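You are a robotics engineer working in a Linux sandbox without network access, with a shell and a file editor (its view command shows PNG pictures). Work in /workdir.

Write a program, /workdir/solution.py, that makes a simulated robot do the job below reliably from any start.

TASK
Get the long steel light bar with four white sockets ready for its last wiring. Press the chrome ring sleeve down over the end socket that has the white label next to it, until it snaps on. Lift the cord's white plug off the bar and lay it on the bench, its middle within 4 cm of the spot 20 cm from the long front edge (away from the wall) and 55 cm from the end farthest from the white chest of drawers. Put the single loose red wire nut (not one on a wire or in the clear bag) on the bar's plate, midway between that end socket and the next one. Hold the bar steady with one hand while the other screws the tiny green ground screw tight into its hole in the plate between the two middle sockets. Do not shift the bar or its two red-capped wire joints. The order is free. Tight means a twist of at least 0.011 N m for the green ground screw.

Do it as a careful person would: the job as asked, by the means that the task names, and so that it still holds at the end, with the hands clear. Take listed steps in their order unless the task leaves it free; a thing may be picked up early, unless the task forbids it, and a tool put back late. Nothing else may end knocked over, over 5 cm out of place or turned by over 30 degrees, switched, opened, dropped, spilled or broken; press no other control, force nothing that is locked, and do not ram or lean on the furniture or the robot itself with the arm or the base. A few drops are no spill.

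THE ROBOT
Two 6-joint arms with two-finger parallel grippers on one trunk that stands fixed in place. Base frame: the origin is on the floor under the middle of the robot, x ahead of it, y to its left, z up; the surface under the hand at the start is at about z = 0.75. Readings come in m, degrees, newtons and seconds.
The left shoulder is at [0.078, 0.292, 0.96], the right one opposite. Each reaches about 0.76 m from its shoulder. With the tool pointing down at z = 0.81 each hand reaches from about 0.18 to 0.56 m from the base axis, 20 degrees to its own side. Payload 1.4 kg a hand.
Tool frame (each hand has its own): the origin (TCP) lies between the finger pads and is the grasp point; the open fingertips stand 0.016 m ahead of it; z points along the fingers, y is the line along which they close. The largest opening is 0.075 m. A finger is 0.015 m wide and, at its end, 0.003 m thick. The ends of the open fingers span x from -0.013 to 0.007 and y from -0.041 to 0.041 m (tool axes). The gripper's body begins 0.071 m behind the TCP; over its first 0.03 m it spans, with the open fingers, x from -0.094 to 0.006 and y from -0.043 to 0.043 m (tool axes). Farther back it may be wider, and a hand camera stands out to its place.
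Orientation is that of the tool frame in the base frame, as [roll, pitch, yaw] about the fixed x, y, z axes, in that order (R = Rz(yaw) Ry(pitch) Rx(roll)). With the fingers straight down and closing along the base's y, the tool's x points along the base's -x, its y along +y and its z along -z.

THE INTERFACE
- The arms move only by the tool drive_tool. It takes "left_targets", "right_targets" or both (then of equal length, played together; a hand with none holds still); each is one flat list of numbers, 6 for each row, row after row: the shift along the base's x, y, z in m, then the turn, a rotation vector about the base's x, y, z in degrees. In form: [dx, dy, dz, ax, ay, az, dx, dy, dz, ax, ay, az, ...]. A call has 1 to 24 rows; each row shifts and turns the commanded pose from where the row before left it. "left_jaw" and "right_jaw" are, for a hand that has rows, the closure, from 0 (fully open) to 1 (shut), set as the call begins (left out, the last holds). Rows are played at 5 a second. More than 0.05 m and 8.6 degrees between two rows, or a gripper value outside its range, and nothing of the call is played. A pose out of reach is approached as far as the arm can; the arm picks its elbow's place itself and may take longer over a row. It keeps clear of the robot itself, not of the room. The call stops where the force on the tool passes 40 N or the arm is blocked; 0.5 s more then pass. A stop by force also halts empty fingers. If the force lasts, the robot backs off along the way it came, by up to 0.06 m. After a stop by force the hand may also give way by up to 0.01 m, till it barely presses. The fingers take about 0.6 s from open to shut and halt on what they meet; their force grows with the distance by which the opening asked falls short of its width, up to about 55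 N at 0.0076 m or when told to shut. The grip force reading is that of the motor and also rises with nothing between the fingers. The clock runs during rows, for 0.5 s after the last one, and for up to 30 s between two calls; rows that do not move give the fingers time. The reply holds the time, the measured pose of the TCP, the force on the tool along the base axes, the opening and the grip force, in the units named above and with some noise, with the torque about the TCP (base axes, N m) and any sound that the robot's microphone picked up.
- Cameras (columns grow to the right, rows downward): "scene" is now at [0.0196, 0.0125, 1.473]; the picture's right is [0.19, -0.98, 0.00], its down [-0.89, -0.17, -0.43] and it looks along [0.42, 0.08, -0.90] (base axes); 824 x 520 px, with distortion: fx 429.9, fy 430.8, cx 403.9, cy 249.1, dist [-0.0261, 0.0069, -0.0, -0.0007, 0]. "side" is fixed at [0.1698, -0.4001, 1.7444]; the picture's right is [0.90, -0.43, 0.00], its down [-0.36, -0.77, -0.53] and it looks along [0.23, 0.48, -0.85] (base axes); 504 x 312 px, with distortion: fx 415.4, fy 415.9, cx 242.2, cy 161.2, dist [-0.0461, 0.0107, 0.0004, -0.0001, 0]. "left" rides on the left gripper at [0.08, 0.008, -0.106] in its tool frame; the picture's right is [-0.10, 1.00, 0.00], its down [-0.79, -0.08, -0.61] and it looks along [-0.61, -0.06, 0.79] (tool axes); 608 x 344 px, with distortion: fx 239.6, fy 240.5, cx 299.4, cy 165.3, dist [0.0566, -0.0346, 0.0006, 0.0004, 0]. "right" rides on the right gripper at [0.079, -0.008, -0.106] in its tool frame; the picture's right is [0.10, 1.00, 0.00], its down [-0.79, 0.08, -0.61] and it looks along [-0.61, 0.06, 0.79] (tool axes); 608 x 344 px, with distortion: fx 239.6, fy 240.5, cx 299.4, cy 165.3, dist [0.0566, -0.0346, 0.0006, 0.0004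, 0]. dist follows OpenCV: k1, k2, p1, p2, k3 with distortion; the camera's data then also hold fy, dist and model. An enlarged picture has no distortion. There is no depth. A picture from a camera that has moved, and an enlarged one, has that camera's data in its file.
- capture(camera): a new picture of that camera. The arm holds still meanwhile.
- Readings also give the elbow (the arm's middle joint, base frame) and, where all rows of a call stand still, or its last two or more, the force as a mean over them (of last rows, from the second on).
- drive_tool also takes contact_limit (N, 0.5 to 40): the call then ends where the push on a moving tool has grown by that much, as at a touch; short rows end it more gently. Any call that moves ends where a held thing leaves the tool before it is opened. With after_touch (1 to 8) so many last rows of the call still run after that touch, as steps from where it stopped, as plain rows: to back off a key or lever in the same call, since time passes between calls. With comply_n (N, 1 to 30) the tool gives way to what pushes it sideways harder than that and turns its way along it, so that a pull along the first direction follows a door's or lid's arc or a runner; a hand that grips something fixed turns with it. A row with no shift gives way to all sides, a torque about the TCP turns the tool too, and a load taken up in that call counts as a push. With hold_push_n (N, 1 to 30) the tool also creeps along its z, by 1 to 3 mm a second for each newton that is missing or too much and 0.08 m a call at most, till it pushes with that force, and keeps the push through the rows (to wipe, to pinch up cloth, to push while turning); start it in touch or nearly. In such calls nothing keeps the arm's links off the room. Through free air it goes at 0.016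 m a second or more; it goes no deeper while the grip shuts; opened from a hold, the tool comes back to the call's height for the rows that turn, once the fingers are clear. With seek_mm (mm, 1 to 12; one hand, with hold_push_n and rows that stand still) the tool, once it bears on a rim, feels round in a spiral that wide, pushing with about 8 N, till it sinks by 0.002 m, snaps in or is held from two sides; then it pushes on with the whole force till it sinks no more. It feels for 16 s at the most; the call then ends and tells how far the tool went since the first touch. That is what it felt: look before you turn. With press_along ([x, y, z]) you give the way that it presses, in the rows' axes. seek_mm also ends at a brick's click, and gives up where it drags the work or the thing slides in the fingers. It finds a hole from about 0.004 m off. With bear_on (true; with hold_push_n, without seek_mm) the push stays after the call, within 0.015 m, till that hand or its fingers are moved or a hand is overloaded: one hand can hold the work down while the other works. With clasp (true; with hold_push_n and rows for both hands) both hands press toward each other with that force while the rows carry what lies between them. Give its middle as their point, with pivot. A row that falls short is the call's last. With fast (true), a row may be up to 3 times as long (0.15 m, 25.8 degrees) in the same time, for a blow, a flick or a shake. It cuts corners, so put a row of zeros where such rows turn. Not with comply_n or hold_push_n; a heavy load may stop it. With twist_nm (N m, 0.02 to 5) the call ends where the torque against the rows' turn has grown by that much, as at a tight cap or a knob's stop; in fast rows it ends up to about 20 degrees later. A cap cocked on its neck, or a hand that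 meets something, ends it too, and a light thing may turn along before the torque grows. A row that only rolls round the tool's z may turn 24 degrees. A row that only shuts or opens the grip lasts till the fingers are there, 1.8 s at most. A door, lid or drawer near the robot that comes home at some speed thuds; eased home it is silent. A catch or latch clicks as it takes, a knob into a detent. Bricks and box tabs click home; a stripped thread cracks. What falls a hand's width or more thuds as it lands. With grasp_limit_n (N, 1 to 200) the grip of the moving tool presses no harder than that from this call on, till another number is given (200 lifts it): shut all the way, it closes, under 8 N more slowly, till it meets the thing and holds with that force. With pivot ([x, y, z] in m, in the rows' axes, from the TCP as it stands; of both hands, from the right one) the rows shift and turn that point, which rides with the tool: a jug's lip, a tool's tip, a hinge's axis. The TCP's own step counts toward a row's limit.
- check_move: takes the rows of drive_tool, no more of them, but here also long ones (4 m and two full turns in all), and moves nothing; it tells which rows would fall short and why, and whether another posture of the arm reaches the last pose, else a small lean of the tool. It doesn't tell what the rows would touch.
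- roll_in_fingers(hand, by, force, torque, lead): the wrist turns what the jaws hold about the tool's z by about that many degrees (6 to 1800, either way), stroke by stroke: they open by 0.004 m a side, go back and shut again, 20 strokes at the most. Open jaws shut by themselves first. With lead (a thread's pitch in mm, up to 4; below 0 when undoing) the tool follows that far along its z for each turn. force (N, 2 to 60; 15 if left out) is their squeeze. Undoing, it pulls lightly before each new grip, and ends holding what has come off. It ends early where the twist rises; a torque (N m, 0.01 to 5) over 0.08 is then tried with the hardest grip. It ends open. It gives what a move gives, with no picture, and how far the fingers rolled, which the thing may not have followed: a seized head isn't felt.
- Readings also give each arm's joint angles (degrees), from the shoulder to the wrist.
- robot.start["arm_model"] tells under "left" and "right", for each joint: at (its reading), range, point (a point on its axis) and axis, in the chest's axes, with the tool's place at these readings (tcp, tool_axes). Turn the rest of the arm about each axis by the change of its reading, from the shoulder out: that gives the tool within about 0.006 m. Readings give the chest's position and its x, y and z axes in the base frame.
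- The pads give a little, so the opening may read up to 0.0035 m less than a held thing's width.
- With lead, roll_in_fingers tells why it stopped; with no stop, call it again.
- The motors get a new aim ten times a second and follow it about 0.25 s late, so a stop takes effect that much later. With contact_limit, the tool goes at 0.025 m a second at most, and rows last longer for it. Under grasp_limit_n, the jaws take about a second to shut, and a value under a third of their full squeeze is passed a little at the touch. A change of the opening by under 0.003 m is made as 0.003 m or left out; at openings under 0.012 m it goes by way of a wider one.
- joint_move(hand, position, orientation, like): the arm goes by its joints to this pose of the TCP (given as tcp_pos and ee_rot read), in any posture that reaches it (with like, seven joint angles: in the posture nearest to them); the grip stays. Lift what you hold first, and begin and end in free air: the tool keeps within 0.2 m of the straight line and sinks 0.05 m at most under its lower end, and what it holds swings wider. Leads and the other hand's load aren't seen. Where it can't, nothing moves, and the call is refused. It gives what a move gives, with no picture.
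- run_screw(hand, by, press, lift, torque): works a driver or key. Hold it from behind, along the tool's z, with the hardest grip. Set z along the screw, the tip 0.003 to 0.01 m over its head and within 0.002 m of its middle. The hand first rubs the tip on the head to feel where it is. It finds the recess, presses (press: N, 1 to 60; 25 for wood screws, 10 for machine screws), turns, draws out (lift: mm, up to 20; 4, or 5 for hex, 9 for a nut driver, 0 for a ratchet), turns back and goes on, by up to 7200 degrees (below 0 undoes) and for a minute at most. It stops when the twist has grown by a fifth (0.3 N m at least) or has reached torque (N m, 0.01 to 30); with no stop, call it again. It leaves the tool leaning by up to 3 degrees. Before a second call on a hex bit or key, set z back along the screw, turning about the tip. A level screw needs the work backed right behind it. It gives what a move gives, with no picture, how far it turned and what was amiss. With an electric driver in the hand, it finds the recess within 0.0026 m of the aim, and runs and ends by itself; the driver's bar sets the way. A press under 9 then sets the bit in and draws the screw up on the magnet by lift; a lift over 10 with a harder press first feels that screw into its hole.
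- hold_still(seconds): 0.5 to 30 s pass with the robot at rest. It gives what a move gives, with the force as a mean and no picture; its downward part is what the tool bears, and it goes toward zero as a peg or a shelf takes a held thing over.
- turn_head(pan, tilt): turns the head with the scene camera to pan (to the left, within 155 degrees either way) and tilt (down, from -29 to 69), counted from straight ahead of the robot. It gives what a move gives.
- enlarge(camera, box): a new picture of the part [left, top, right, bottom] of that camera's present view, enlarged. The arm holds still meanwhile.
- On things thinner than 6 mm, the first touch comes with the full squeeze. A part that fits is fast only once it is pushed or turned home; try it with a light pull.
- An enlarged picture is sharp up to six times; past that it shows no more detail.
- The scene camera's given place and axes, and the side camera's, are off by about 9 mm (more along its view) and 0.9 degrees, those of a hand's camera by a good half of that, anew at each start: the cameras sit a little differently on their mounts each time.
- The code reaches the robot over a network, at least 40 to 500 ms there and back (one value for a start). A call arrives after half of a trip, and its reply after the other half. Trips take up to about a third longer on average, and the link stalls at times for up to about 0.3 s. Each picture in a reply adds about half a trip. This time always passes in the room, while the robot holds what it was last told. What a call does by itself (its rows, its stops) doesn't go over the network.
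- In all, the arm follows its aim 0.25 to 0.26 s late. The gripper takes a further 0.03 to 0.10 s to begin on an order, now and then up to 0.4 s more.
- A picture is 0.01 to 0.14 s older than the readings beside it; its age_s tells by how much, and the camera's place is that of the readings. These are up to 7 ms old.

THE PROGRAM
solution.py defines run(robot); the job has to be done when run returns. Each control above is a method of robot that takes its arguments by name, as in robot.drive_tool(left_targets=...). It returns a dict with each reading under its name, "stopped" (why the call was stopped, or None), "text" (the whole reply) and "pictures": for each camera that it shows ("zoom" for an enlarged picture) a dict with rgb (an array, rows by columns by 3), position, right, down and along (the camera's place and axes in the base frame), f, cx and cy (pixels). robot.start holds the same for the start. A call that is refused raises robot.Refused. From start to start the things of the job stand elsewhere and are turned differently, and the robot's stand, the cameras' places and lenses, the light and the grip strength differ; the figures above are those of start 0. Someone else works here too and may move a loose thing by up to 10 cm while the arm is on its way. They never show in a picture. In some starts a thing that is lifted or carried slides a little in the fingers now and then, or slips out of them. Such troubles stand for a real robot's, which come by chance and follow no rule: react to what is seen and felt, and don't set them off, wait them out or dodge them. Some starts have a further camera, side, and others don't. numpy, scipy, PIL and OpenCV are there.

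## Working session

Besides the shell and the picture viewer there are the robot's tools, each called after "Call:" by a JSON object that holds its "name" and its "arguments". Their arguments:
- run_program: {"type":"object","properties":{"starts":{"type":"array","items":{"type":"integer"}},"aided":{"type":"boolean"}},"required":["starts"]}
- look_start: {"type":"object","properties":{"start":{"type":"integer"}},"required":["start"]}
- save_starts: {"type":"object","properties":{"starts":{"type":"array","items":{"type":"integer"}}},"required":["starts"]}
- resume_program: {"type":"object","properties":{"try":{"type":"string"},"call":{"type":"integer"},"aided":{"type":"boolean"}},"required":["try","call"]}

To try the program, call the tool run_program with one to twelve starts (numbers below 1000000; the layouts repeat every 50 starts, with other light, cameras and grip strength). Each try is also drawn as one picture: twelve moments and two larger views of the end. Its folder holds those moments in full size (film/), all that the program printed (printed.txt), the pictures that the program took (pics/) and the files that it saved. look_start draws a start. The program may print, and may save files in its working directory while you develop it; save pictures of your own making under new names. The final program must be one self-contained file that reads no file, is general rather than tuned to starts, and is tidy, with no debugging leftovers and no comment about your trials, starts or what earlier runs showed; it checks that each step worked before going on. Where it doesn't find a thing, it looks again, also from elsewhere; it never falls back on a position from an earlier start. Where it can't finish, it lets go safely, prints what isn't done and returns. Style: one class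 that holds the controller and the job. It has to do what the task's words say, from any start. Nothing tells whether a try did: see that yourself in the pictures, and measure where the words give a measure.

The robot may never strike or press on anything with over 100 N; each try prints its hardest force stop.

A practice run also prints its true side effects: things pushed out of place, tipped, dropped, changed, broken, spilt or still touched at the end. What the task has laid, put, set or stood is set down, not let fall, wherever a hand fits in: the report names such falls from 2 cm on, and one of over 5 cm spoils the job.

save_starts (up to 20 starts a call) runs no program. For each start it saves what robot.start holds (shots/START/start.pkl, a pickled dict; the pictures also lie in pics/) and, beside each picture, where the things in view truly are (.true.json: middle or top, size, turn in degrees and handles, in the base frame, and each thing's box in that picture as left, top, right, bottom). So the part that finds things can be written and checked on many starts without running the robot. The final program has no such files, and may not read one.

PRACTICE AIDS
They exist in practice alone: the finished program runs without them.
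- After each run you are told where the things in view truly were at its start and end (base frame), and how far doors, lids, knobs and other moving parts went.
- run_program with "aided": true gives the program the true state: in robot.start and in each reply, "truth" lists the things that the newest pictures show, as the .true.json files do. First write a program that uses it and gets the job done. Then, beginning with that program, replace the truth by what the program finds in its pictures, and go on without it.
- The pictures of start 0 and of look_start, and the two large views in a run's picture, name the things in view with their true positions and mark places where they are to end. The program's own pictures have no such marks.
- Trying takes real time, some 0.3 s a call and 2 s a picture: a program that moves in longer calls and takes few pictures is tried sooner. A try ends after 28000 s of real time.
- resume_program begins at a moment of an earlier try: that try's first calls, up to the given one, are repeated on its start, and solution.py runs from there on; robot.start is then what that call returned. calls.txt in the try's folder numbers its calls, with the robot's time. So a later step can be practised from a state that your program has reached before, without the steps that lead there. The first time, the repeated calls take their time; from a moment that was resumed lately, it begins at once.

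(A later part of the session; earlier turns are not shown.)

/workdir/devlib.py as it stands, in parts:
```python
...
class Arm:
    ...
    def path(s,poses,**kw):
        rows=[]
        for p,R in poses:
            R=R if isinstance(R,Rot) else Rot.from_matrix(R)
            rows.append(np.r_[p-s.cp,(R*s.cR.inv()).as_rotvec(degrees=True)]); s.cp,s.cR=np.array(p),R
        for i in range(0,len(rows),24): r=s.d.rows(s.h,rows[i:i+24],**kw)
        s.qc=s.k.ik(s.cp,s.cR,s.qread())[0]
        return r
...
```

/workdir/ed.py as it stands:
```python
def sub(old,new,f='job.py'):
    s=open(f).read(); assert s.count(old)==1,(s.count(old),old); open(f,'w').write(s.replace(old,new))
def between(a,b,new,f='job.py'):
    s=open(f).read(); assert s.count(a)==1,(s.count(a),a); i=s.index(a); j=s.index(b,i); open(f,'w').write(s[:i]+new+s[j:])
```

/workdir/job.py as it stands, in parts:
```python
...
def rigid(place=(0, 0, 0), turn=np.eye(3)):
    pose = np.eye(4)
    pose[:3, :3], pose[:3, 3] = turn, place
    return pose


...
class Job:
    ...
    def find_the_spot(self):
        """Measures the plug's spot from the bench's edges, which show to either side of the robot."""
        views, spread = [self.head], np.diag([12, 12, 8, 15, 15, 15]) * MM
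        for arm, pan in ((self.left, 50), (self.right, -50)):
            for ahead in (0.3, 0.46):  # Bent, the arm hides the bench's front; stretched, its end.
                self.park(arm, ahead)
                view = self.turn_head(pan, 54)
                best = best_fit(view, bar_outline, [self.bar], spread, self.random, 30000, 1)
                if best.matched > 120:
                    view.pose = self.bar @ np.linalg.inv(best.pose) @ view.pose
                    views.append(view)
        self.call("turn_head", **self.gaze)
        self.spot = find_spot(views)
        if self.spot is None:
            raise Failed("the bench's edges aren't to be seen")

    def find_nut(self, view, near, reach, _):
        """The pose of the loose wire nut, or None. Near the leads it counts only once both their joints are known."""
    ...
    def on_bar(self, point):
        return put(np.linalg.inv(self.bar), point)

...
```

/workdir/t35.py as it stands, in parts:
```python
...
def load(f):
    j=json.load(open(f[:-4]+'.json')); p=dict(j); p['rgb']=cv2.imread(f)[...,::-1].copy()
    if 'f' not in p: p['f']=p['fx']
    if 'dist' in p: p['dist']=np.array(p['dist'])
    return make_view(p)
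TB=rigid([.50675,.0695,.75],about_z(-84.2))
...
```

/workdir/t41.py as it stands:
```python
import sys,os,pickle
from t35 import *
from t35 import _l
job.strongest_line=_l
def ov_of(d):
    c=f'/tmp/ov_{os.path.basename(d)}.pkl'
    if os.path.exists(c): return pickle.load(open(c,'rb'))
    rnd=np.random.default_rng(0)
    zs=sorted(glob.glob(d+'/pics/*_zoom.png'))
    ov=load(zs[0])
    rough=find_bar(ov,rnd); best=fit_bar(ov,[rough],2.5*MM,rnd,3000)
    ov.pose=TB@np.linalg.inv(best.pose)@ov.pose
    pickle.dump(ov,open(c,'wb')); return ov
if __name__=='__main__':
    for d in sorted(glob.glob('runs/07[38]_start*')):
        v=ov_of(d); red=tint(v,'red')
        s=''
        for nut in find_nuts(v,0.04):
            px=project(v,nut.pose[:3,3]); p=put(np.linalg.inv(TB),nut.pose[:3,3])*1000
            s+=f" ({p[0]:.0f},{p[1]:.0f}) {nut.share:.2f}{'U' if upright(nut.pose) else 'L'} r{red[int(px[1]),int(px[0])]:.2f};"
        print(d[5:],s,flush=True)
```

View /workdir/v.png

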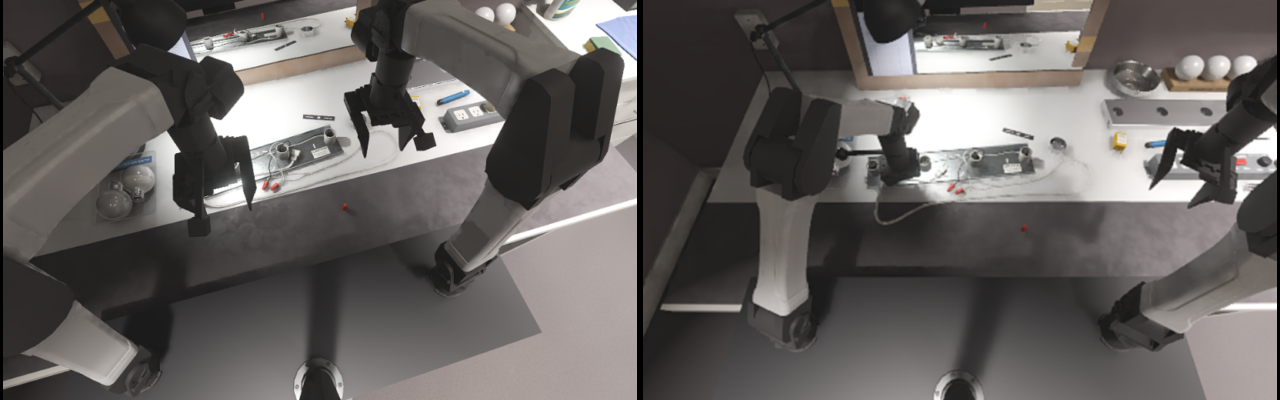

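```bash
cd /workdir && python3 -c "
import cv2,numpy as np,glob
for s in (5049,5144,5405,5719,5206):
    fs=sorted(glob.glob(f'runs/078_start{s}/film/*.png')); im=[cv2.imread(f,0).astype(np.float32) for f in fs]
    out=[]
    for f,i in zip(fs[2:],im[2:]):
        r=i[4:16,200:330].mean(0); 
        # right edge of the dark shade
        g=np.diff(cv2.GaussianBlur(r[None],(0,0),1)[0])
        ref=im[-1][2:45,215:300]
        m=cv2.matchTemplate(i[0:51,205:310],ref,cv2.TM_CCOEFF_NORMED); y,x=np.unravel_index(m.argmax(),m.shape)
        out.append(f'{f.split(chr(95))[-1][:-4]}:{x-10},{y-2},{m.max():.3f}')
    print(s,*out)
rows=[]
for s in (5049,5144,5405,5719):
    fs=sorted(glob.glob(f'runs/078_start{s}/film/*.png'))
    rows.append(np.hstack([cv2.resize(cv2.convertScaleAbs(cv2.imread(f)[0:70,205:295],alpha=1.6),None,fx=1.6,fy=1.6) for f in fs[2:]]))
cv2.imwrite('v.png',np.vstack(rows))"
```

```text
5049 68s:0,0,0.965 109s:0,0,0.938 165s:0,0,0.984 269s:0,0,0.982 374s:0,0,0.985 574s:0,0,0.907 672s:0,0,0.912 786s:0,0,0.909 976s:0,0,0.993 1131s:0,0,1.000
5144 65s:0,0,0.897 106s:0,0,0.977 149s:0,0,0.950 214s:0,0,0.936 333s:0,0,0.857 456s:0,0,0.864 603s:0,0,0.818 708s:0,0,0.869 829s:0,0,0.986 967s:0,0,1.000
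5405 76s:0,0,0.952 124s:0,0,0.937 180s:0,0,0.977 285s:0,0,0.868 395s:0,0,0.868 576s:0,0,0.914 680s:0,0,0.894 843s:0,0,0.896 986s:0,0,0.967 1181s:0,0,1.000
5719 78s:0,0,0.844 144s:0,0,0.857 227s:1,0,0.758 350s:0,0,0.785 509s:0,-1,0.438 629s:0,0,0.955 775s:0,0,0.796 1011s:0,0,0.833 1246s:0,0,0.816 1500s:0,0,1.000
5206 66s:0,0,0.952 104s:0,0,0.891 160s:0,0,0.969 266s:0,0,0.936 369s:0,0,0.864 571s:0,0,0.879 675s:0,0,0.878 791s:0,0,0.867 977s:0,0,0.991 1090s:0,0,1.000
```

View /workdir/v.png

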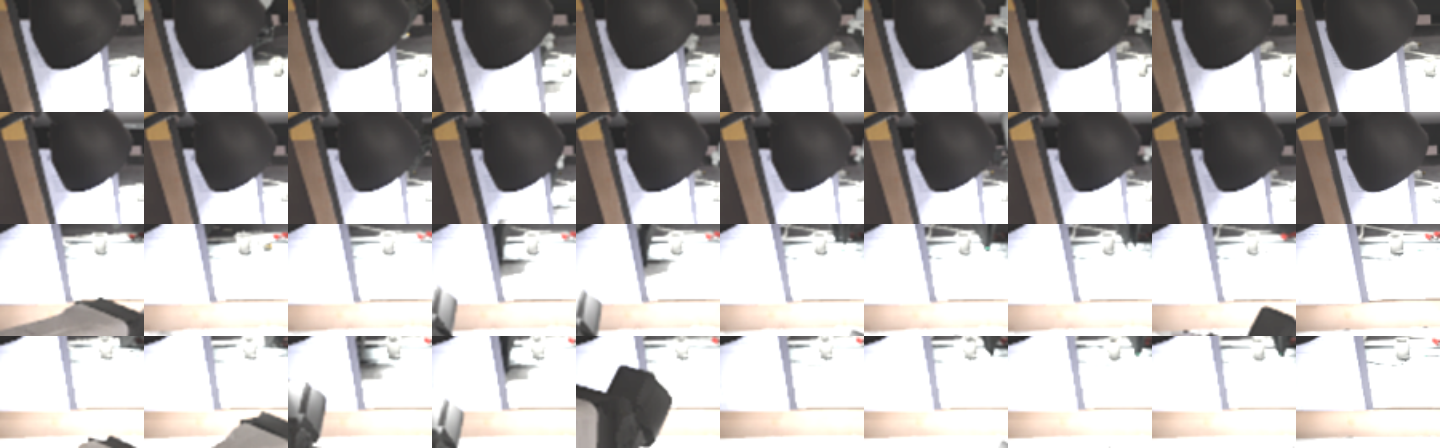

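```bash
cd /workdir && python3 -c "
import cv2,numpy as np,glob
rows=[]
for s in (5049,5144,5405,5719,5206):
    fs=sorted(glob.glob(f'runs/078_start{s}/film/*.png'))
    sc=[f for f in sorted(glob.glob(f'runs/078_start{s}/pics/*_scene.png')) if '/000_' not in f]
    a=cv2.imread(sc[0]); b=cv2.imread(fs[-1])
    w=round(824*400/520); a=cv2.resize(a,(w,400),interpolation=cv2.INTER_AREA); o=(640-w)//2; a=cv2.copyMakeBorder(a,0,0,o,640-w-o,0)
    A=cv2.cvtColor(a,cv2.COLOR_BGR2GRAY).astype(np.float32); B=cv2.cvtColor(b,cv2.COLOR_BGR2GRAY).astype(np.float32)
    A*=B[:120,100:320].mean()/A[:120,100:320].mean()
    c=np.dstack([A,B,B])[:120,100:320].clip(0,255).astype(np.uint8)
    rows.append(np.vstack([cv2.resize(x,None,fx=1.3,fy=1.3) for x in (c,a[:120,100:320],cv2.imread(fs[0])[:200,60:280])]))
cv2.imwrite('v.png',np.hstack(rows))"
```

```text
(no output)
```

View /workdir/v.png

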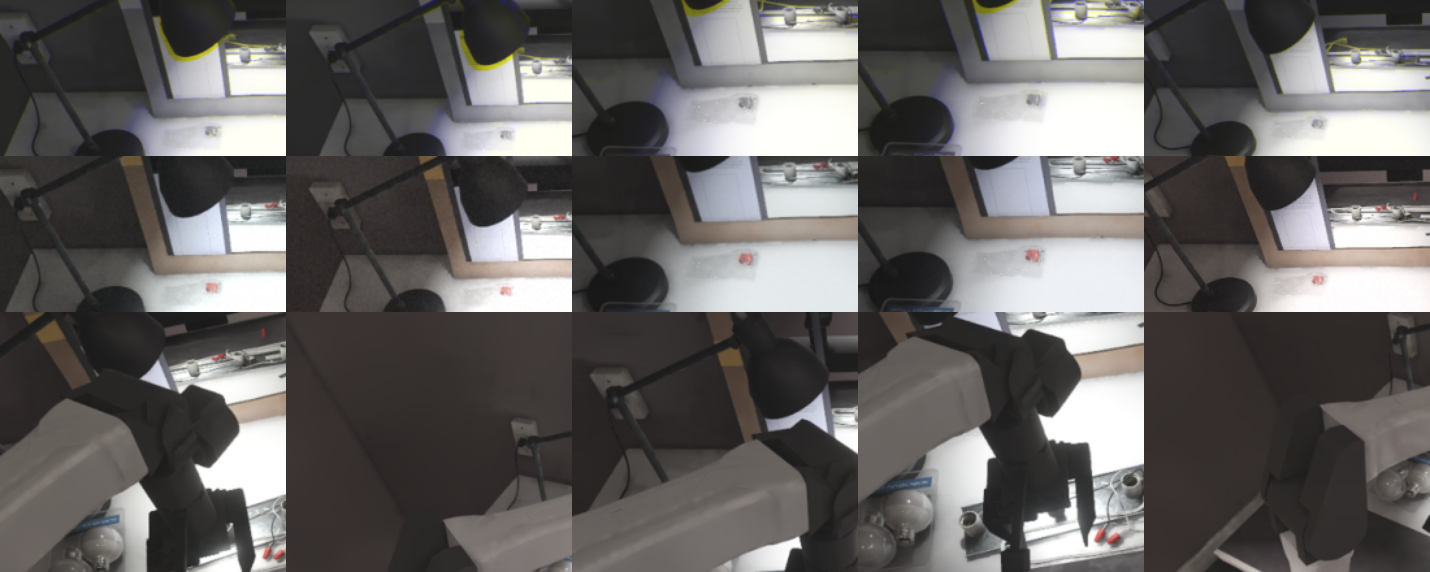

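```bash
cd /workdir && python3 - <<'E'
from ed import *
sub('''            for ahead in (0.3, 0.46):  # Bent, the arm hides the bench's front; stretched, its end.''','''            for ahead in (0.46, 0.3):  # Stretched, the arm hides the bench's end; bent, its front.''')
E
cat t39.py; python3 - <<'E'
import glob,json,re,os
for s in (5049,5719,5821,5334,5612):
    d=f'/workdir/runs/078_start{s}'
    out=[];last=None
    for f in sorted(glob.glob(d+'/pics/*.json')):
        j=json.load(open(f)); n=int(os.path.basename(f)[:3]); F=j.get('f',j.get('fx')); p=j['position']
        if n==0: continue
        if p[2]>1.3: tag='H%d'%round(F/430)
        else:
            z=round(F/240,1); tag={1.0:'.'}.get(z, 'S' if z>7 else 'z')
        out.append((n,tag))
    st=''
    for n,t in out:
        st+= f' [{n}]{t} ' if t[0]=='H' else t
    print(s,st,'\n')
E
```

```text
import sys,glob,json,cv2,numpy as np
tiles=[]
for d in sorted(glob.glob(f'runs/{int(sys.argv[1]):03d}_start*')):
    fs=[]
    for f in sorted(glob.glob(d+'/pics/*_zoom.json')):
        j=json.load(open(f))
        if j['position'][2]<1.2 and j['f']>1500: fs.append(f)
    # the strokes: close-ups in an unbroken row at the end
    allp=[f for f in sorted(glob.glob(d+'/pics/*.json')) if 'true' not in f]; k=allp.index(fs[-1]); n=0
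    while allp[k-n] in fs: n+=1
    im=cv2.imread(fs[-1][:-5]+'.png'); h,w=im.shape[:2]; im=cv2.resize(im[:,w//2-h*2//3:w//2+h*2//3],(300,225),interpolation=cv2.INTER_AREA)
    cv2.putText(im,f'{d[-4:]} strokes {n-1}',(4,16),0,.55,(0,255,255),2); tiles.append(im)
while len(tiles)%4: tiles.append(0*tiles[0])
cv2.imwrite('v.png',np.vstack([np.hstack(tiles[i:i+4]) for i in range(0,len(tiles),4)]))
5049  [5]H1  [6]H2  [9]H1  [13]H1  [15]H1  [19]H1 zzz. [33]H2  [34]H4 .z.z.z [73]H4 .z.z. [120]H4 z.... [139]H2 .zS.z.zSSSSS.S...SSSSSSSSSSSSS [506]H2 .z.z.z.z..z [568]H2 .z.z. [604]H4  

5719  [5]H1  [6]H2  [9]H1  [13]H1  [15]H1  [19]H1 z. [28]H2  [29]H4 .z.z.z [72]H4 .z.z. [110]H4 zz.... [138]H2 .zS.z.zSSSSSSSSSS.S [345]H4 .zS.z.zSSSSS.S......SSSSSSSSSSSSS [722]H2 .z.z.z.z..z [786]H2 .z.z. [840]H4  

5821  [5]H1  [6]H2  [9]H1  [13]H1  [15]H1  [19]H1 z. [28]H2  [29]H4 .z.z.z [71]H4 .z.z. [114]H4 z.... [133]H2 .zS.z.zSSSSSSSSSSSS.S...SSSSSSSSSSSSS [616]H2 .z.z.z.z..z [680]H2 .z.z. [729]H4  

5334  [5]H1  [6]H2  [9]H1  [13]H1  [15]H1  [19]H1 z. [28]H2  [29]H3 .z.z.z [71]H3 .z.z [99]H3 .z.z [117]H3 .z.z. [169]H3 zzz.... [207]H2 .zS.z.zSSSSSSS.S...SSSSSSSSSSSSS [552]H2 .z.z.z.z..z [616]H2 .z.z. [672]H3  

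5612  [5]H1  [6]H2  [9]H1  [13]H1  [15]H1  [19]H1 z. [28]H2  [29]H3 .z.z.z [67]H3 .z [76]H3 .z.z. [117]H3 z.... [138]H2 .zS.z.zSSSSSSSSS.S...SSSSSSSSSSSSS [545]H2 .z.z.z.z..z [614]H2 .z.z. [657]H3  
```

```bash
cd /workdir && python3 t39.py 78 && cat > t44.py <<'E'
from t41 import *
def J():
    j=Job.__new__(Job); j.bar=TB.copy(); j.wire_joints=[]; j.right=Record(points=[np.array([.078,-.292,.96])]); j.nut=Record(pose=None); return j
for d in sorted(glob.glob('runs/07[38]_start*')):
    j=J(); p=j.find_nut(ov_of(d),TB[:3,3],0.4,None); print(d[-4:],None if p is None else (j.on_bar(p[:3,3])[:2]*1000).round(),len(j.wire_joints),end='; ')
j=J(); j.bar=rigid([0,.02,0])@TB; print('\nhand 591',j.find_nut(load('runs/078_start6032/pics/591_right.png'),TB[:3,3],.25,None))
E
python3 t44.py; awk 'length>120' job.py; python3 -m pyflakes job.py; cp job.py solution.py; cp job.py job_v12.py
```

```text
3802 [ 199. -183.] 2; 3903 [ 165. -166.] 2; 4004 [ 177. -172.] 2; 4143 [ 142. -170.] 2; 4249 [ 170. -216.] 2; 4306 [ 127. -195.] 2; 4411 [ 215. -186.] 2; 4517 [ 152. -182.] 2; 4644 [ 145. -172.] 2; 4723 [ 149. -154.] 2; 4829 [ 131. -172.] 2; 4938 [ 162. -151.] 2; 5049 [ 170. -216.] 2; 5144 [ 145. -172.] 2; 5206 [ 127. -196.] 2; 5334 [ 136. -170.] 2; 5405 [ 170. -229.] 2; 5507 [ 201. -182.] 2; 5612 [ 206. -145.] 2; 5719 [ 207. -189.] 2; 5821 [ 140. -218.] 2; 5926 [ 177. -166.] 2; 6032 [ 136. -143.] 2; 6141 [ 189. -173.] 2; 
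hand 591 None
python3.13: No module named pyflakes
```

View /workdir/v.png

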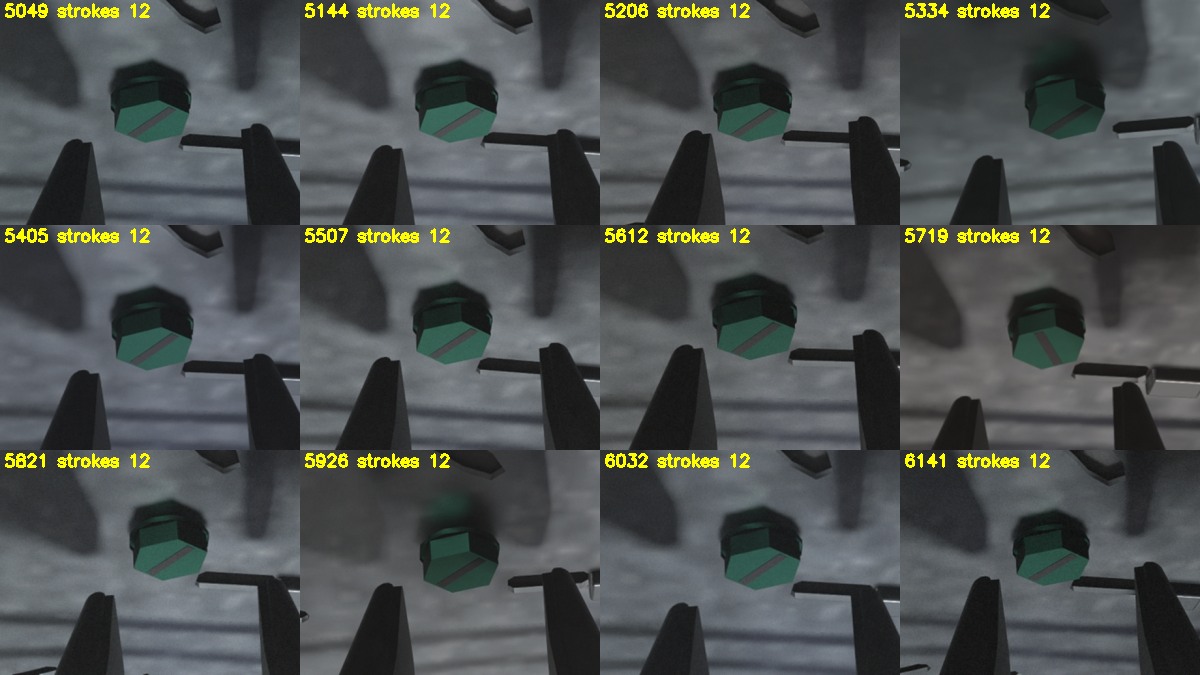

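Call:
{"name": "run_program", "arguments": {"starts": [6232,6308,6445,6513,6618,6724,6830,6936,7039,7147,7202,7328]}}

```text
start 6232: the program ran to its end; ended at 1117 s after 581 calls; force stops 0; side effects: none; picture: runs/079_start6232/film.png
truly, at the start (base frame, m): fourth lampholder middle [0.529, -0.147, 0.767], turned to 0.0 degrees (shut -2.0, open 2.0); extension cord plug middle [0.506, -0.038, 0.76], turned -121.0 degrees; bench top top [0.46, -0.11, 0.75], turned -90.0 degrees; spare wire nut middle [0.378, -0.081, 0.762], turned 43.0 degrees; light bar last gap top [0.514, -0.076, 0.752], turned -84.0 degrees; vanity light bar middle [0.507, 0.069, 0.76], turned -84.0 degrees; plug-in lampholder middle [0.49, -0.645, 0.803], turned -90.0 degrees; power block switch middle [0.49, -0.742, 0.794], turned to -12.0 degrees (shut -12.0, open 12.0); wire nut middle [0.418, 0.044, 0.757], turned -152.0 degrees; battery cap middle [0.574, -0.527, 0.759], turned 99.0 degrees; wire nut middle [0.428, 0.068, 0.757], turned -127.0 degrees; voltage pen middle [0.585, -0.6, 0.759], turned 99.0 degrees; outlet tester middle [0.578, -0.441, 0.763], turned -107.0 degrees; neutral cord tail middle [0.431, -0.015, 0.753]; live cord tail middle [0.447, 0.001, 0.753]; white lead middle [0.494, 0.016, 0.78]
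truly, at the end (base frame, m): fourth lampholder middle [0.529, -0.147, 0.767], turned to -0.1 degrees (shut -2.0, open 2.0); extension cord plug middle [0.305, 0.197, 0.758], turned 148.0 degrees; bench top top [0.46, -0.11, 0.75], turned -90.0 degrees; spare wire nut middle [0.523, -0.075, 0.764], turned 37.0 degrees; light bar last gap top [0.514, -0.076, 0.752], turned -84.0 degrees; vanity light bar middle [0.508, 0.069, 0.76], turned -84.0 degrees; globe bulb middle [0.473, 0.451, 0.791], turned -92.0 degrees; blister pack lid middle [0.509, 0.421, 0.812], turned -2.0 degrees; globe bulb middle [0.509, 0.391, 0.791], turned 88.0 degrees; bulb blister pack middle [0.509, 0.421, 0.771], turned -2.0 degrees; first lampholder middle [0.487, 0.286, 0.767], turned to -0.0 degrees (shut -2.0, open 2.0); plug-in lampholder middle [0.49, -0.645, 0.803], turned -90.0 degrees; outlet tester middle [0.578, -0.441, 0.763], turned -107.0 degrees; battery cap middle [0.574, -0.527, 0.759], turned 99.0 degrees; voltage pen middle [0.585, -0.6, 0.759], turned 99.0 degrees; desk lamp arm middle [0.655, 0.374, 1.119], turned to -0.0 degrees (shut 0.0, open 40.0)
truly, parts that move: fourth lampholder turns from -2 (shut) to 2 (open) degrees: 0 at the start, -0.1 to 0 on the way, -0.1 at the end; power block switch turns from -12 (shut) to 12 (open) degrees: -12 at the start, -12 to -12 on the way, -12 at the end; first lampholder turns from -2 (shut) to 2 (open) degrees: 0 at the start, 0 to 0 on the way, -0 at the end; desk lamp swivel turns from -60 (shut) to 60 (open) degrees: 0 at the start, 0 to 0 on the way, 0 at the end; desk lamp arm turns from 0 (shut) to 40 (open) degrees: -0 at the start, -0 to -0 on the way, -0 at the end; second lampholder turns from -2 (shut) to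 2 (open) degrees: 0 at the start, 0 to 0 on the way, -0 at the end; third lampholder turns from -2 (shut) to 2 (open) degrees: 0 at the start, 0 to 0 on the way, -0 at the end

start 6308: the program ran to its end; ended at 1005 s after 512 calls; force stops 0; side effects: none; picture: runs/079_start6308/film.png
truly, at the start (base frame, m): fourth lampholder middle [0.579, -0.097, 0.767], turned to 0.0 degrees (shut -2.0, open 2.0); extension cord plug middle [0.556, 0.012, 0.76], turned -121.0 degrees; bench top top [0.51, -0.06, 0.75], turned -90.0 degrees; spare wire nut middle [0.398, -0.035, 0.762], turned 133.0 degrees; light bar last gap top [0.564, -0.026, 0.752], turned -84.0 degrees; vanity light bar middle [0.557, 0.119, 0.76], turned -84.0 degrees; plug-in lampholder middle [0.54, -0.595, 0.803], turned -90.0 degrees; power block switch middle [0.54, -0.692, 0.794], turned to -12.0 degrees (shut -12.0, open 12.0); wire nut middle [0.468, 0.094, 0.757], turned -152.0 degrees; wire nut middle [0.478, 0.118, 0.757], turned -127.0 degrees; white wire splice middle [0.473, 0.085, 0.757], turned -152.0 degrees; black wire splice middle [0.487, 0.112, 0.757], turned -127.0 degrees; battery cap middle [0.624, -0.477, 0.759], turned 99.0 degrees; neutral cord tail middle [0.481, 0.035, 0.753]; live cord tail middle [0.497, 0.051, 0.753]; voltage pen middle [0.635, -0.55, 0.759], turned 99.0 degrees
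truly, at the end (base frame, m): fourth lampholder middle [0.578, -0.097, 0.767], turned to -0.0 degrees (shut -2.0, open 2.0); extension cord plug middle [0.354, 0.239, 0.758], turned 156.0 degrees; bench top top [0.51, -0.06, 0.75], turned -90.0 degrees; spare wire nut middle [0.571, -0.024, 0.764], turned 123.0 degrees; light bar last gap top [0.562, -0.025, 0.752], turned -84.0 degrees; vanity light bar middle [0.555, 0.12, 0.76], turned -84.0 degrees; globe bulb middle [0.523, 0.501, 0.791], turned -92.0 degrees; blister pack lid middle [0.559, 0.471, 0.812], turned -2.0 degrees; globe bulb middle [0.559, 0.441, 0.791], turned 88.0 degrees; plug-in lampholder middle [0.54, -0.595, 0.803], turned -90.0 degrees; bulb blister pack middle [0.559, 0.471, 0.771], turned -2.0 degrees; first lampholder middle [0.532, 0.336, 0.767], turned to -0.0 degrees (shut -2.0, open 2.0); reset button middle [0.53, -0.634, 0.792], slid to -0.0 (shut 0.0, open 0.003); test button middle [0.55, -0.634, 0.792], slid to -0.0 (shut 0.0, open 0.003); battery cap middle [0.624, -0.477, 0.759], turned 99.0 degrees; outlet tester middle [0.628, -0.391, 0.763], turned -107.0 degrees
truly, parts that move: fourth lampholder turns from -2 (shut) to 2 (open) degrees: 0 at the start, 0 to 0 on the way, -0 at the end; power block switch turns from -12 (shut) to 12 (open) degrees: -12 at the start, -12 to -12 on the way, -12 at the end; first lampholder turns from -2 (shut) to 2 (open) degrees: 0 at the start, 0 to 0 on the way, -0 at the end; dimmer knob turns from -135 (shut) to 135 (open) degrees: 135 at the start, 135 to 135 on the way, 135 at the end; second lampholder turns from -2 (shut) to 2 (open) degrees: 0 at the start, 0 to 0 on the way, -0 at the end; desk lamp arm turns from 0 (shut)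 to 40 (open) degrees: -0 at the start, -0 to -0 on the way, -0 at the end; desk lamp swivel turns from -60 (shut) to 60 (open) degrees: 0 at the start, 0 to 0 on the way, 0 at the end; third lampholder turns from -2 (shut) to 2 (open) degrees: 0 at the start, 0 to 0 on the way, -0 at the end

start 6445: the program ran to its end; ended at 1190 s after 611 calls; force stops 0; side effects: none; picture: runs/079_start6445/film.png
truly, at the start (base frame, m): fourth lampholder middle [0.579, -0.097, 0.767], turned to 0.0 degrees (shut -2.0, open 2.0); extension cord plug middle [0.556, 0.012, 0.76], turned -121.0 degrees; bench top top [0.51, -0.06, 0.75], turned -90.0 degrees; spare wire nut middle [0.36, -0.078, 0.762], turned -51.0 degrees; light bar last gap top [0.564, -0.026, 0.752], turned -84.0 degrees; vanity light bar middle [0.557, 0.119, 0.76], turned -84.0 degrees; wire nut middle [0.468, 0.094, 0.757], turned -152.0 degrees; wire nut middle [0.478, 0.118, 0.757], turned -127.0 degrees; neutral cord tail middle [0.481, 0.035, 0.753]; live cord tail middle [0.497, 0.051, 0.753]; white lead middle [0.544, 0.066, 0.78]; black lead middle [0.551, 0.062, 0.784]; second lampholder middle [0.549, 0.192, 0.767], turned to 0.0 degrees (shut -2.0, open 2.0); split cord end middle [0.488, -0.012, 0.752], turned -90.0 degrees; extension cord middle [0.492, -0.012, 0.754]; third lampholder middle [0.564, 0.047, 0.767], turned to 0.0 degrees (shut -2.0, open 2.0)
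truly, at the end (base frame, m): fourth lampholder middle [0.581, -0.097, 0.767], turned to -0.0 degrees (shut -2.0, open 2.0); extension cord plug middle [0.352, 0.248, 0.758], turned 163.0 degrees; bench top top [0.51, -0.06, 0.75], turned -90.0 degrees; spare wire nut middle [0.57, -0.026, 0.764], turned -58.0 degrees; light bar last gap top [0.566, -0.026, 0.752], turned -84.0 degrees; vanity light bar middle [0.559, 0.119, 0.76], turned -84.0 degrees; globe bulb middle [0.523, 0.501, 0.791], turned -92.0 degrees; blister pack lid middle [0.559, 0.471, 0.812], turned -2.0 degrees; globe bulb middle [0.559, 0.441, 0.791], turned 88.0 degrees; plug-in lampholder middle [0.54, -0.595, 0.803], turned -90.0 degrees; bulb blister pack middle [0.559, 0.471, 0.771], turned -2.0 degrees; first lampholder middle [0.537, 0.336, 0.767], turned to -0.0 degrees (shut -2.0, open 2.0); reset button middle [0.53, -0.634, 0.792], slid to -0.0 (shut 0.0, open 0.003); test button middle [0.55, -0.634, 0.792], slid to -0.0 (shut 0.0, open 0.003); battery cap middle [0.624, -0.477, 0.759], turned 99.0 degrees; outlet tester middle [0.628, -0.391, 0.763], turned -107.0 degrees
truly, parts that move: fourth lampholder turns from -2 (shut) to 2 (open) degrees: 0 at the start, 0 to 0 on the way, -0 at the end; second lampholder turns from -2 (shut) to 2 (open) degrees: 0 at the start, 0 to 0 on the way, -0 at the end; third lampholder turns from -2 (shut) to 2 (open) degrees: 0 at the start, 0 to 0 on the way, -0 at the end; first lampholder turns from -2 (shut) to 2 (open) degrees: 0 at the start, 0 to 0 on the way, -0 at the end; power block switch turns from -12 (shut) to 12 (open) degrees: -12 at the start, -12 to -12 on the way, -12 at the end; desk lamp arm turns from 0 (shut) to 40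 (open) degrees: -0 at the start, -0 to -0 on the way, -0 at the end; desk lamp swivel turns from -60 (shut) to 60 (open) degrees: 0 at the start, 0 to 0 on the way, 0 at the end; reset button slides from 0 (shut) to 3 (open) mm: -0 at the start, -0 to -0 on the way, -0 at the end

start 6513: the program ran to its end; ended at 1127 s after 616 calls; force stops 0; side effects: none; picture: runs/079_start6513/film.png
truly, at the start (base frame, m): fourth lampholder middle [0.529, -0.147, 0.767], turned to 0.0 degrees (shut -2.0, open 2.0); extension cord plug middle [0.506, -0.038, 0.76], turned -121.0 degrees; bench top top [0.46, -0.11, 0.75], turned -90.0 degrees; spare wire nut middle [0.333, -0.133, 0.762], turned 141.0 degrees; light bar last gap top [0.514, -0.076, 0.752], turned -84.0 degrees; vanity light bar middle [0.507, 0.069, 0.76], turned -84.0 degrees; wire nut middle [0.428, 0.068, 0.757], turned -127.0 degrees; second lampholder middle [0.499, 0.142, 0.767], turned to 0.0 degrees (shut -2.0, open 2.0); wire nut middle [0.418, 0.044, 0.757], turned -152.0 degrees; first lampholder middle [0.485, 0.286, 0.767], turned to 0.0 degrees (shut -2.0, open 2.0); white lead middle [0.494, 0.016, 0.78]; black lead middle [0.501, 0.012, 0.784]; live cord tail middle [0.447, 0.001, 0.753]; neutral cord tail middle [0.431, -0.015, 0.753]; third lampholder middle [0.514, -0.003, 0.767], turned to 0.0 degrees (shut -2.0, open 2.0); globe bulb middle [0.509, 0.391, 0.791], turned 88.0 degrees
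truly, at the end (base frame, m): fourth lampholder middle [0.529, -0.148, 0.767], turned to -0.0 degrees (shut -2.0, open 2.0); extension cord plug middle [0.306, 0.191, 0.758], turned 147.0 degrees; bench top top [0.46, -0.11, 0.75], turned -90.0 degrees; spare wire nut middle [0.521, -0.074, 0.764], turned 136.0 degrees; light bar last gap top [0.514, -0.076, 0.752], turned -84.0 degrees; vanity light bar middle [0.508, 0.069, 0.76], turned -84.0 degrees; globe bulb middle [0.473, 0.451, 0.791], turned -92.0 degrees; blister pack lid middle [0.509, 0.421, 0.812], turned -2.0 degrees; globe bulb middle [0.509, 0.391, 0.791], turned 88.0 degrees; bulb blister pack middle [0.509, 0.421, 0.771], turned -2.0 degrees; first lampholder middle [0.487, 0.285, 0.767], turned to 0.0 degrees (shut -2.0, open 2.0); plug-in lampholder middle [0.49, -0.645, 0.803], turned -90.0 degrees; outlet tester middle [0.578, -0.441, 0.763], turned -107.0 degrees; battery cap middle [0.574, -0.527, 0.759], turned 99.0 degrees; desk lamp arm middle [0.655, 0.374, 1.119], turned to -0.0 degrees (shut 0.0, open 40.0); desk lamp swivel middle [0.676, 0.502, 1.062], turned to 0.0 degrees (shut -60.0, open 60.0)
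truly, parts that move: fourth lampholder turns from -2 (shut) to 2 (open) degrees: 0 at the start, 0 to 0 on the way, -0 at the end; second lampholder turns from -2 (shut) to 2 (open) degrees: 0 at the start, 0 to 0 on the way, 0 at the end; first lampholder turns from -2 (shut) to 2 (open) degrees: 0 at the start, 0 to 0 on the way, 0 at the end; third lampholder turns from -2 (shut) to 2 (open) degrees: 0 at the start, 0 to 0 on the way, 0 at the end; reset button slides from 0 (shut) to 3 (open) mm: -0 at the start, -0 to -0 on the way, -0 at the end; test button slides from 0 (shut) to 3 (open) mm: -0 at the start, -0 to -0 on the way, -0 at the end; desk lamp arm turns from 0 (shut) to 40 (open) degrees: -0 at the start, -0 to -0 on the way, -0 at the end; desk lamp swivel turns from -60 (shut) to 60 (open) degrees: 0 at the start, 0 to 0 on the way, 0 at the end

start 6618: the program ran to its end; ended at 1020 s after 510 calls; force stops 0; side effects: none; picture: runs/079_start6618/film.png
truly, at the start (base frame, m): fourth lampholder middle [0.529, -0.097, 0.767], turned to 0.0 degrees (shut -2.0, open 2.0); extension cord plug middle [0.506, 0.012, 0.76], turned -121.0 degrees; bench top top [0.46, -0.06, 0.75], turned -90.0 degrees; spare wire nut middle [0.344, -0.078, 0.762], turned 91.0 degrees; light bar last gap top [0.514, -0.026, 0.752], turned -84.0 degrees; vanity light bar middle [0.507, 0.119, 0.76], turned -84.0 degrees; wire nut middle [0.418, 0.094, 0.757], turned -152.0 degrees; wire nut middle [0.428, 0.118, 0.757], turned -127.0 degrees; neutral cord tail middle [0.431, 0.035, 0.753]; live cord tail middle [0.447, 0.051, 0.753]; white lead middle [0.494, 0.066, 0.78]; black lead middle [0.501, 0.062, 0.784]; second lampholder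 middle [0.499, 0.192, 0.767], turned to 0.0 degrees (shut -2.0, open 2.0); split cord end middle [0.438, -0.012, 0.752], turned -90.0 degrees; extension cord middle [0.442, -0.012, 0.754]; third lampholder middle [0.514, 0.047, 0.767], turned to 0.0 degrees (shut -2.0, open 2.0)
truly, at the end (base frame, m): fourth lampholder middle [0.528, -0.097, 0.767], turned to 0.0 degrees (shut -2.0, open 2.0); extension cord plug middle [0.3, 0.247, 0.758], turned 160.0 degrees; bench top top [0.46, -0.06, 0.75], turned -90.0 degrees; spare wire nut middle [0.519, -0.026, 0.764], turned 86.0 degrees; light bar last gap top [0.513, -0.026, 0.752], turned -84.0 degrees; vanity light bar middle [0.507, 0.12, 0.76], turned -84.0 degrees; globe bulb middle [0.473, 0.501, 0.791], turned -92.0 degrees; blister pack lid middle [0.509, 0.471, 0.812], turned -2.0 degrees; globe bulb middle [0.509, 0.441, 0.791], turned 88.0 degrees; bulb blister pack middle [0.509, 0.471, 0.771], turned -2.0 degrees; first lampholder middle [0.486, 0.336, 0.767], turned to 0.0 degrees (shut -2.0, open 2.0); plug-in lampholder middle [0.49, -0.595, 0.803], turned -90.0 degrees; reset button middle [0.48, -0.634, 0.792], slid to -0.0 (shut 0.0, open 0.003); battery cap middle [0.574, -0.477, 0.759], turned 99.0 degrees; outlet tester middle [0.578, -0.391, 0.763], turned -107.0 degrees; second lampholder middle [0.5, 0.192, 0.767], turned to 0.0 degrees (shut -2.0, open 2.0)
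truly, parts that move: fourth lampholder turns from -2 (shut) to 2 (open) degrees: 0 at the start, 0 to 0 on the way, 0 at the end; second lampholder turns from -2 (shut) to 2 (open) degrees: 0 at the start, 0 to 0 on the way, 0 at the end; third lampholder turns from -2 (shut) to 2 (open) degrees: 0 at the start, 0 to 0 on the way, 0 at the end; first lampholder turns from -2 (shut) to 2 (open) degrees: 0 at the start, 0 to 0 on the way, 0 at the end; reset button slides from 0 (shut) to 3 (open) mm: -0 at the start, -0 to -0 on the way, -0 at the end; power block switch turns from -12 (shut) to 12 (open) degrees: -12 at the start, -12 to -12 on the way, -12 at the end; desk lamp arm turns from 0 (shut) to 40 (open) degrees: -0 at the start, -0 to -0 on the way, -0 at the end; desk lamp swivel turns from -60 (shut) to 60 (open) degrees: 0 at the start, 0 to 0 on the way, 0 at the end

start 6724: the program ran to its end; ended at 1072 s after 534 calls; force stops 0; side effects: none; picture: runs/079_start6724/film.png
truly, at the start (base frame, m): fourth lampholder middle [0.529, -0.097, 0.767], turned to 0.0 degrees (shut -2.0, open 2.0); extension cord plug middle [0.506, 0.012, 0.76], turned -121.0 degrees; bench top top [0.46, -0.06, 0.75], turned -90.0 degrees; spare wire nut middle [0.346, -0.075, 0.762], turned -104.0 degrees; light bar last gap top [0.514, -0.026, 0.752], turned -84.0 degrees; vanity light bar middle [0.507, 0.119, 0.76], turned -84.0 degrees; split cord end middle [0.438, -0.012, 0.752], turned -90.0 degrees; extension cord middle [0.442, -0.012, 0.754]; wire nut middle [0.428, 0.118, 0.757], turned -127.0 degrees; wire nut middle [0.418, 0.094, 0.757], turned -152.0 degrees; black wire splice middle [0.437, 0.112, 0.757], turned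 -127.0 degrees; white wire splice middle [0.423, 0.085, 0.757], turned -152.0 degrees; second lampholder middle [0.499, 0.192, 0.767], turned to 0.0 degrees (shut -2.0, open 2.0); neutral cord tail middle [0.431, 0.035, 0.753]; chrome socket sleeve middle [0.57, -0.2, 0.761], turned -90.0 degrees; live cord tail middle [0.447, 0.051, 0.753]
truly, at the end (base frame, m): fourth lampholder middle [0.526, -0.097, 0.767], turned to 0.0 degrees (shut -2.0, open 2.0); extension cord plug middle [0.3, 0.248, 0.758], turned 160.0 degrees; bench top top [0.46, -0.06, 0.75], turned -90.0 degrees; spare wire nut middle [0.518, -0.026, 0.764], turned -112.0 degrees; light bar last gap top [0.511, -0.026, 0.752], turned -84.0 degrees; vanity light bar middle [0.505, 0.119, 0.76], turned -84.0 degrees; globe bulb middle [0.473, 0.501, 0.791], turned -92.0 degrees; blister pack lid middle [0.509, 0.471, 0.812], turned -2.0 degrees; globe bulb middle [0.509, 0.441, 0.791], turned 88.0 degrees; bulb blister pack middle [0.509, 0.471, 0.771], turned -2.0 degrees; first lampholder middle [0.484, 0.336, 0.767], turned to 0.0 degrees (shut -2.0, open 2.0); plug-in lampholder middle [0.49, -0.595, 0.803], turned -90.0 degrees; reset button middle [0.48, -0.634, 0.792], slid to -0.0 (shut 0.0, open 0.003); battery cap middle [0.574, -0.477, 0.759], turned 99.0 degrees; outlet tester middle [0.578, -0.391, 0.763], turned -107.0 degrees; second lampholder middle [0.498, 0.191, 0.767], turned to 0.0 degrees (shut -2.0, open 2.0)
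truly, parts that move: fourth lampholder turns from -2 (shut) to 2 (open) degrees: 0 at the start, 0 to 0 on the way, 0 at the end; second lampholder turns from -2 (shut) to 2 (open) degrees: 0 at the start, 0 to 0 on the way, 0 at the end; first lampholder turns from -2 (shut) to 2 (open) degrees: 0 at the start, 0 to 0 on the way, 0 at the end; voltage pen button slides from 0 (shut) to 2 (open) mm: -0 at the start, -0 to -0 on the way, -0 at the end; reset button slides from 0 (shut) to 3 (open) mm: -0 at the start, -0 to -0 on the way, -0 at the end; desk lamp arm turns from 0 (shut) to 40 (open) degrees: -0 at the start, -0 to -0 on the way, -0 at the end; desk lamp swivel turns from -60 (shut) to 60 (open) degrees: 0 at the start, 0 to 0 on the way, 0 at the end; desk lamp shade turns from 0 (shut) to 30 (open) degrees: -0 at the start, -0 to -0 on the way, -0 at the end

start 6830: the program ran to its end; ended at 1001 s after 516 calls; force stops 0; side effects: none; picture: runs/079_start6830/film.png
truly, at the start (base frame, m): fourth lampholder middle [0.529, -0.097, 0.767], turned to 0.0 degrees (shut -2.0, open 2.0); extension cord plug middle [0.506, 0.012, 0.76], turned -121.0 degrees; bench top top [0.46, -0.06, 0.75], turned -90.0 degrees; spare wire nut middle [0.291, -0.072, 0.762], turned 157.0 degrees; light bar last gap top [0.514, -0.026, 0.752], turned -84.0 degrees; vanity light bar middle [0.507, 0.119, 0.76], turned -84.0 degrees; wire nut middle [0.428, 0.118, 0.757], turned -127.0 degrees; wire nut middle [0.418, 0.094, 0.757], turned -152.0 degrees; second lampholder middle [0.499, 0.192, 0.767], turned to 0.0 degrees (shut -2.0, open 2.0); first lampholder middle [0.485, 0.336, 0.767], turned to 0.0 degrees (shut -2.0, open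 2.0); white lead middle [0.494, 0.066, 0.78]; black lead middle [0.501, 0.062, 0.784]; live cord tail middle [0.447, 0.051, 0.753]; neutral cord tail middle [0.431, 0.035, 0.753]; third lampholder middle [0.514, 0.047, 0.767], turned to 0.0 degrees (shut -2.0, open 2.0); split cord end middle [0.438, -0.012, 0.752], turned -90.0 degrees
truly, at the end (base frame, m): fourth lampholder middle [0.529, -0.097, 0.767], turned to -0.0 degrees (shut -2.0, open 2.0); extension cord plug middle [0.301, 0.246, 0.758], turned 158.0 degrees; bench top top [0.46, -0.06, 0.75], turned -90.0 degrees; spare wire nut middle [0.522, -0.026, 0.764], turned 143.0 degrees; light bar last gap top [0.514, -0.026, 0.752], turned -84.0 degrees; vanity light bar middle [0.508, 0.119, 0.76], turned -84.0 degrees; globe bulb middle [0.473, 0.501, 0.791], turned -92.0 degrees; blister pack lid middle [0.509, 0.471, 0.812], turned -2.0 degrees; globe bulb middle [0.509, 0.441, 0.791], turned 88.0 degrees; bulb blister pack middle [0.509, 0.471, 0.771], turned -2.0 degrees; first lampholder middle [0.487, 0.336, 0.767], turned to 0.0 degrees (shut -2.0, open 2.0); plug-in lampholder middle [0.49, -0.595, 0.803], turned -90.0 degrees; battery cap middle [0.574, -0.477, 0.759], turned 99.0 degrees; outlet tester middle [0.578, -0.391, 0.763], turned -107.0 degrees; voltage pen middle [0.585, -0.55, 0.759], turned 99.0 degrees; second lampholder middle [0.501, 0.191, 0.767], turned to 0.0 degrees (shut -2.0, open 2.0)
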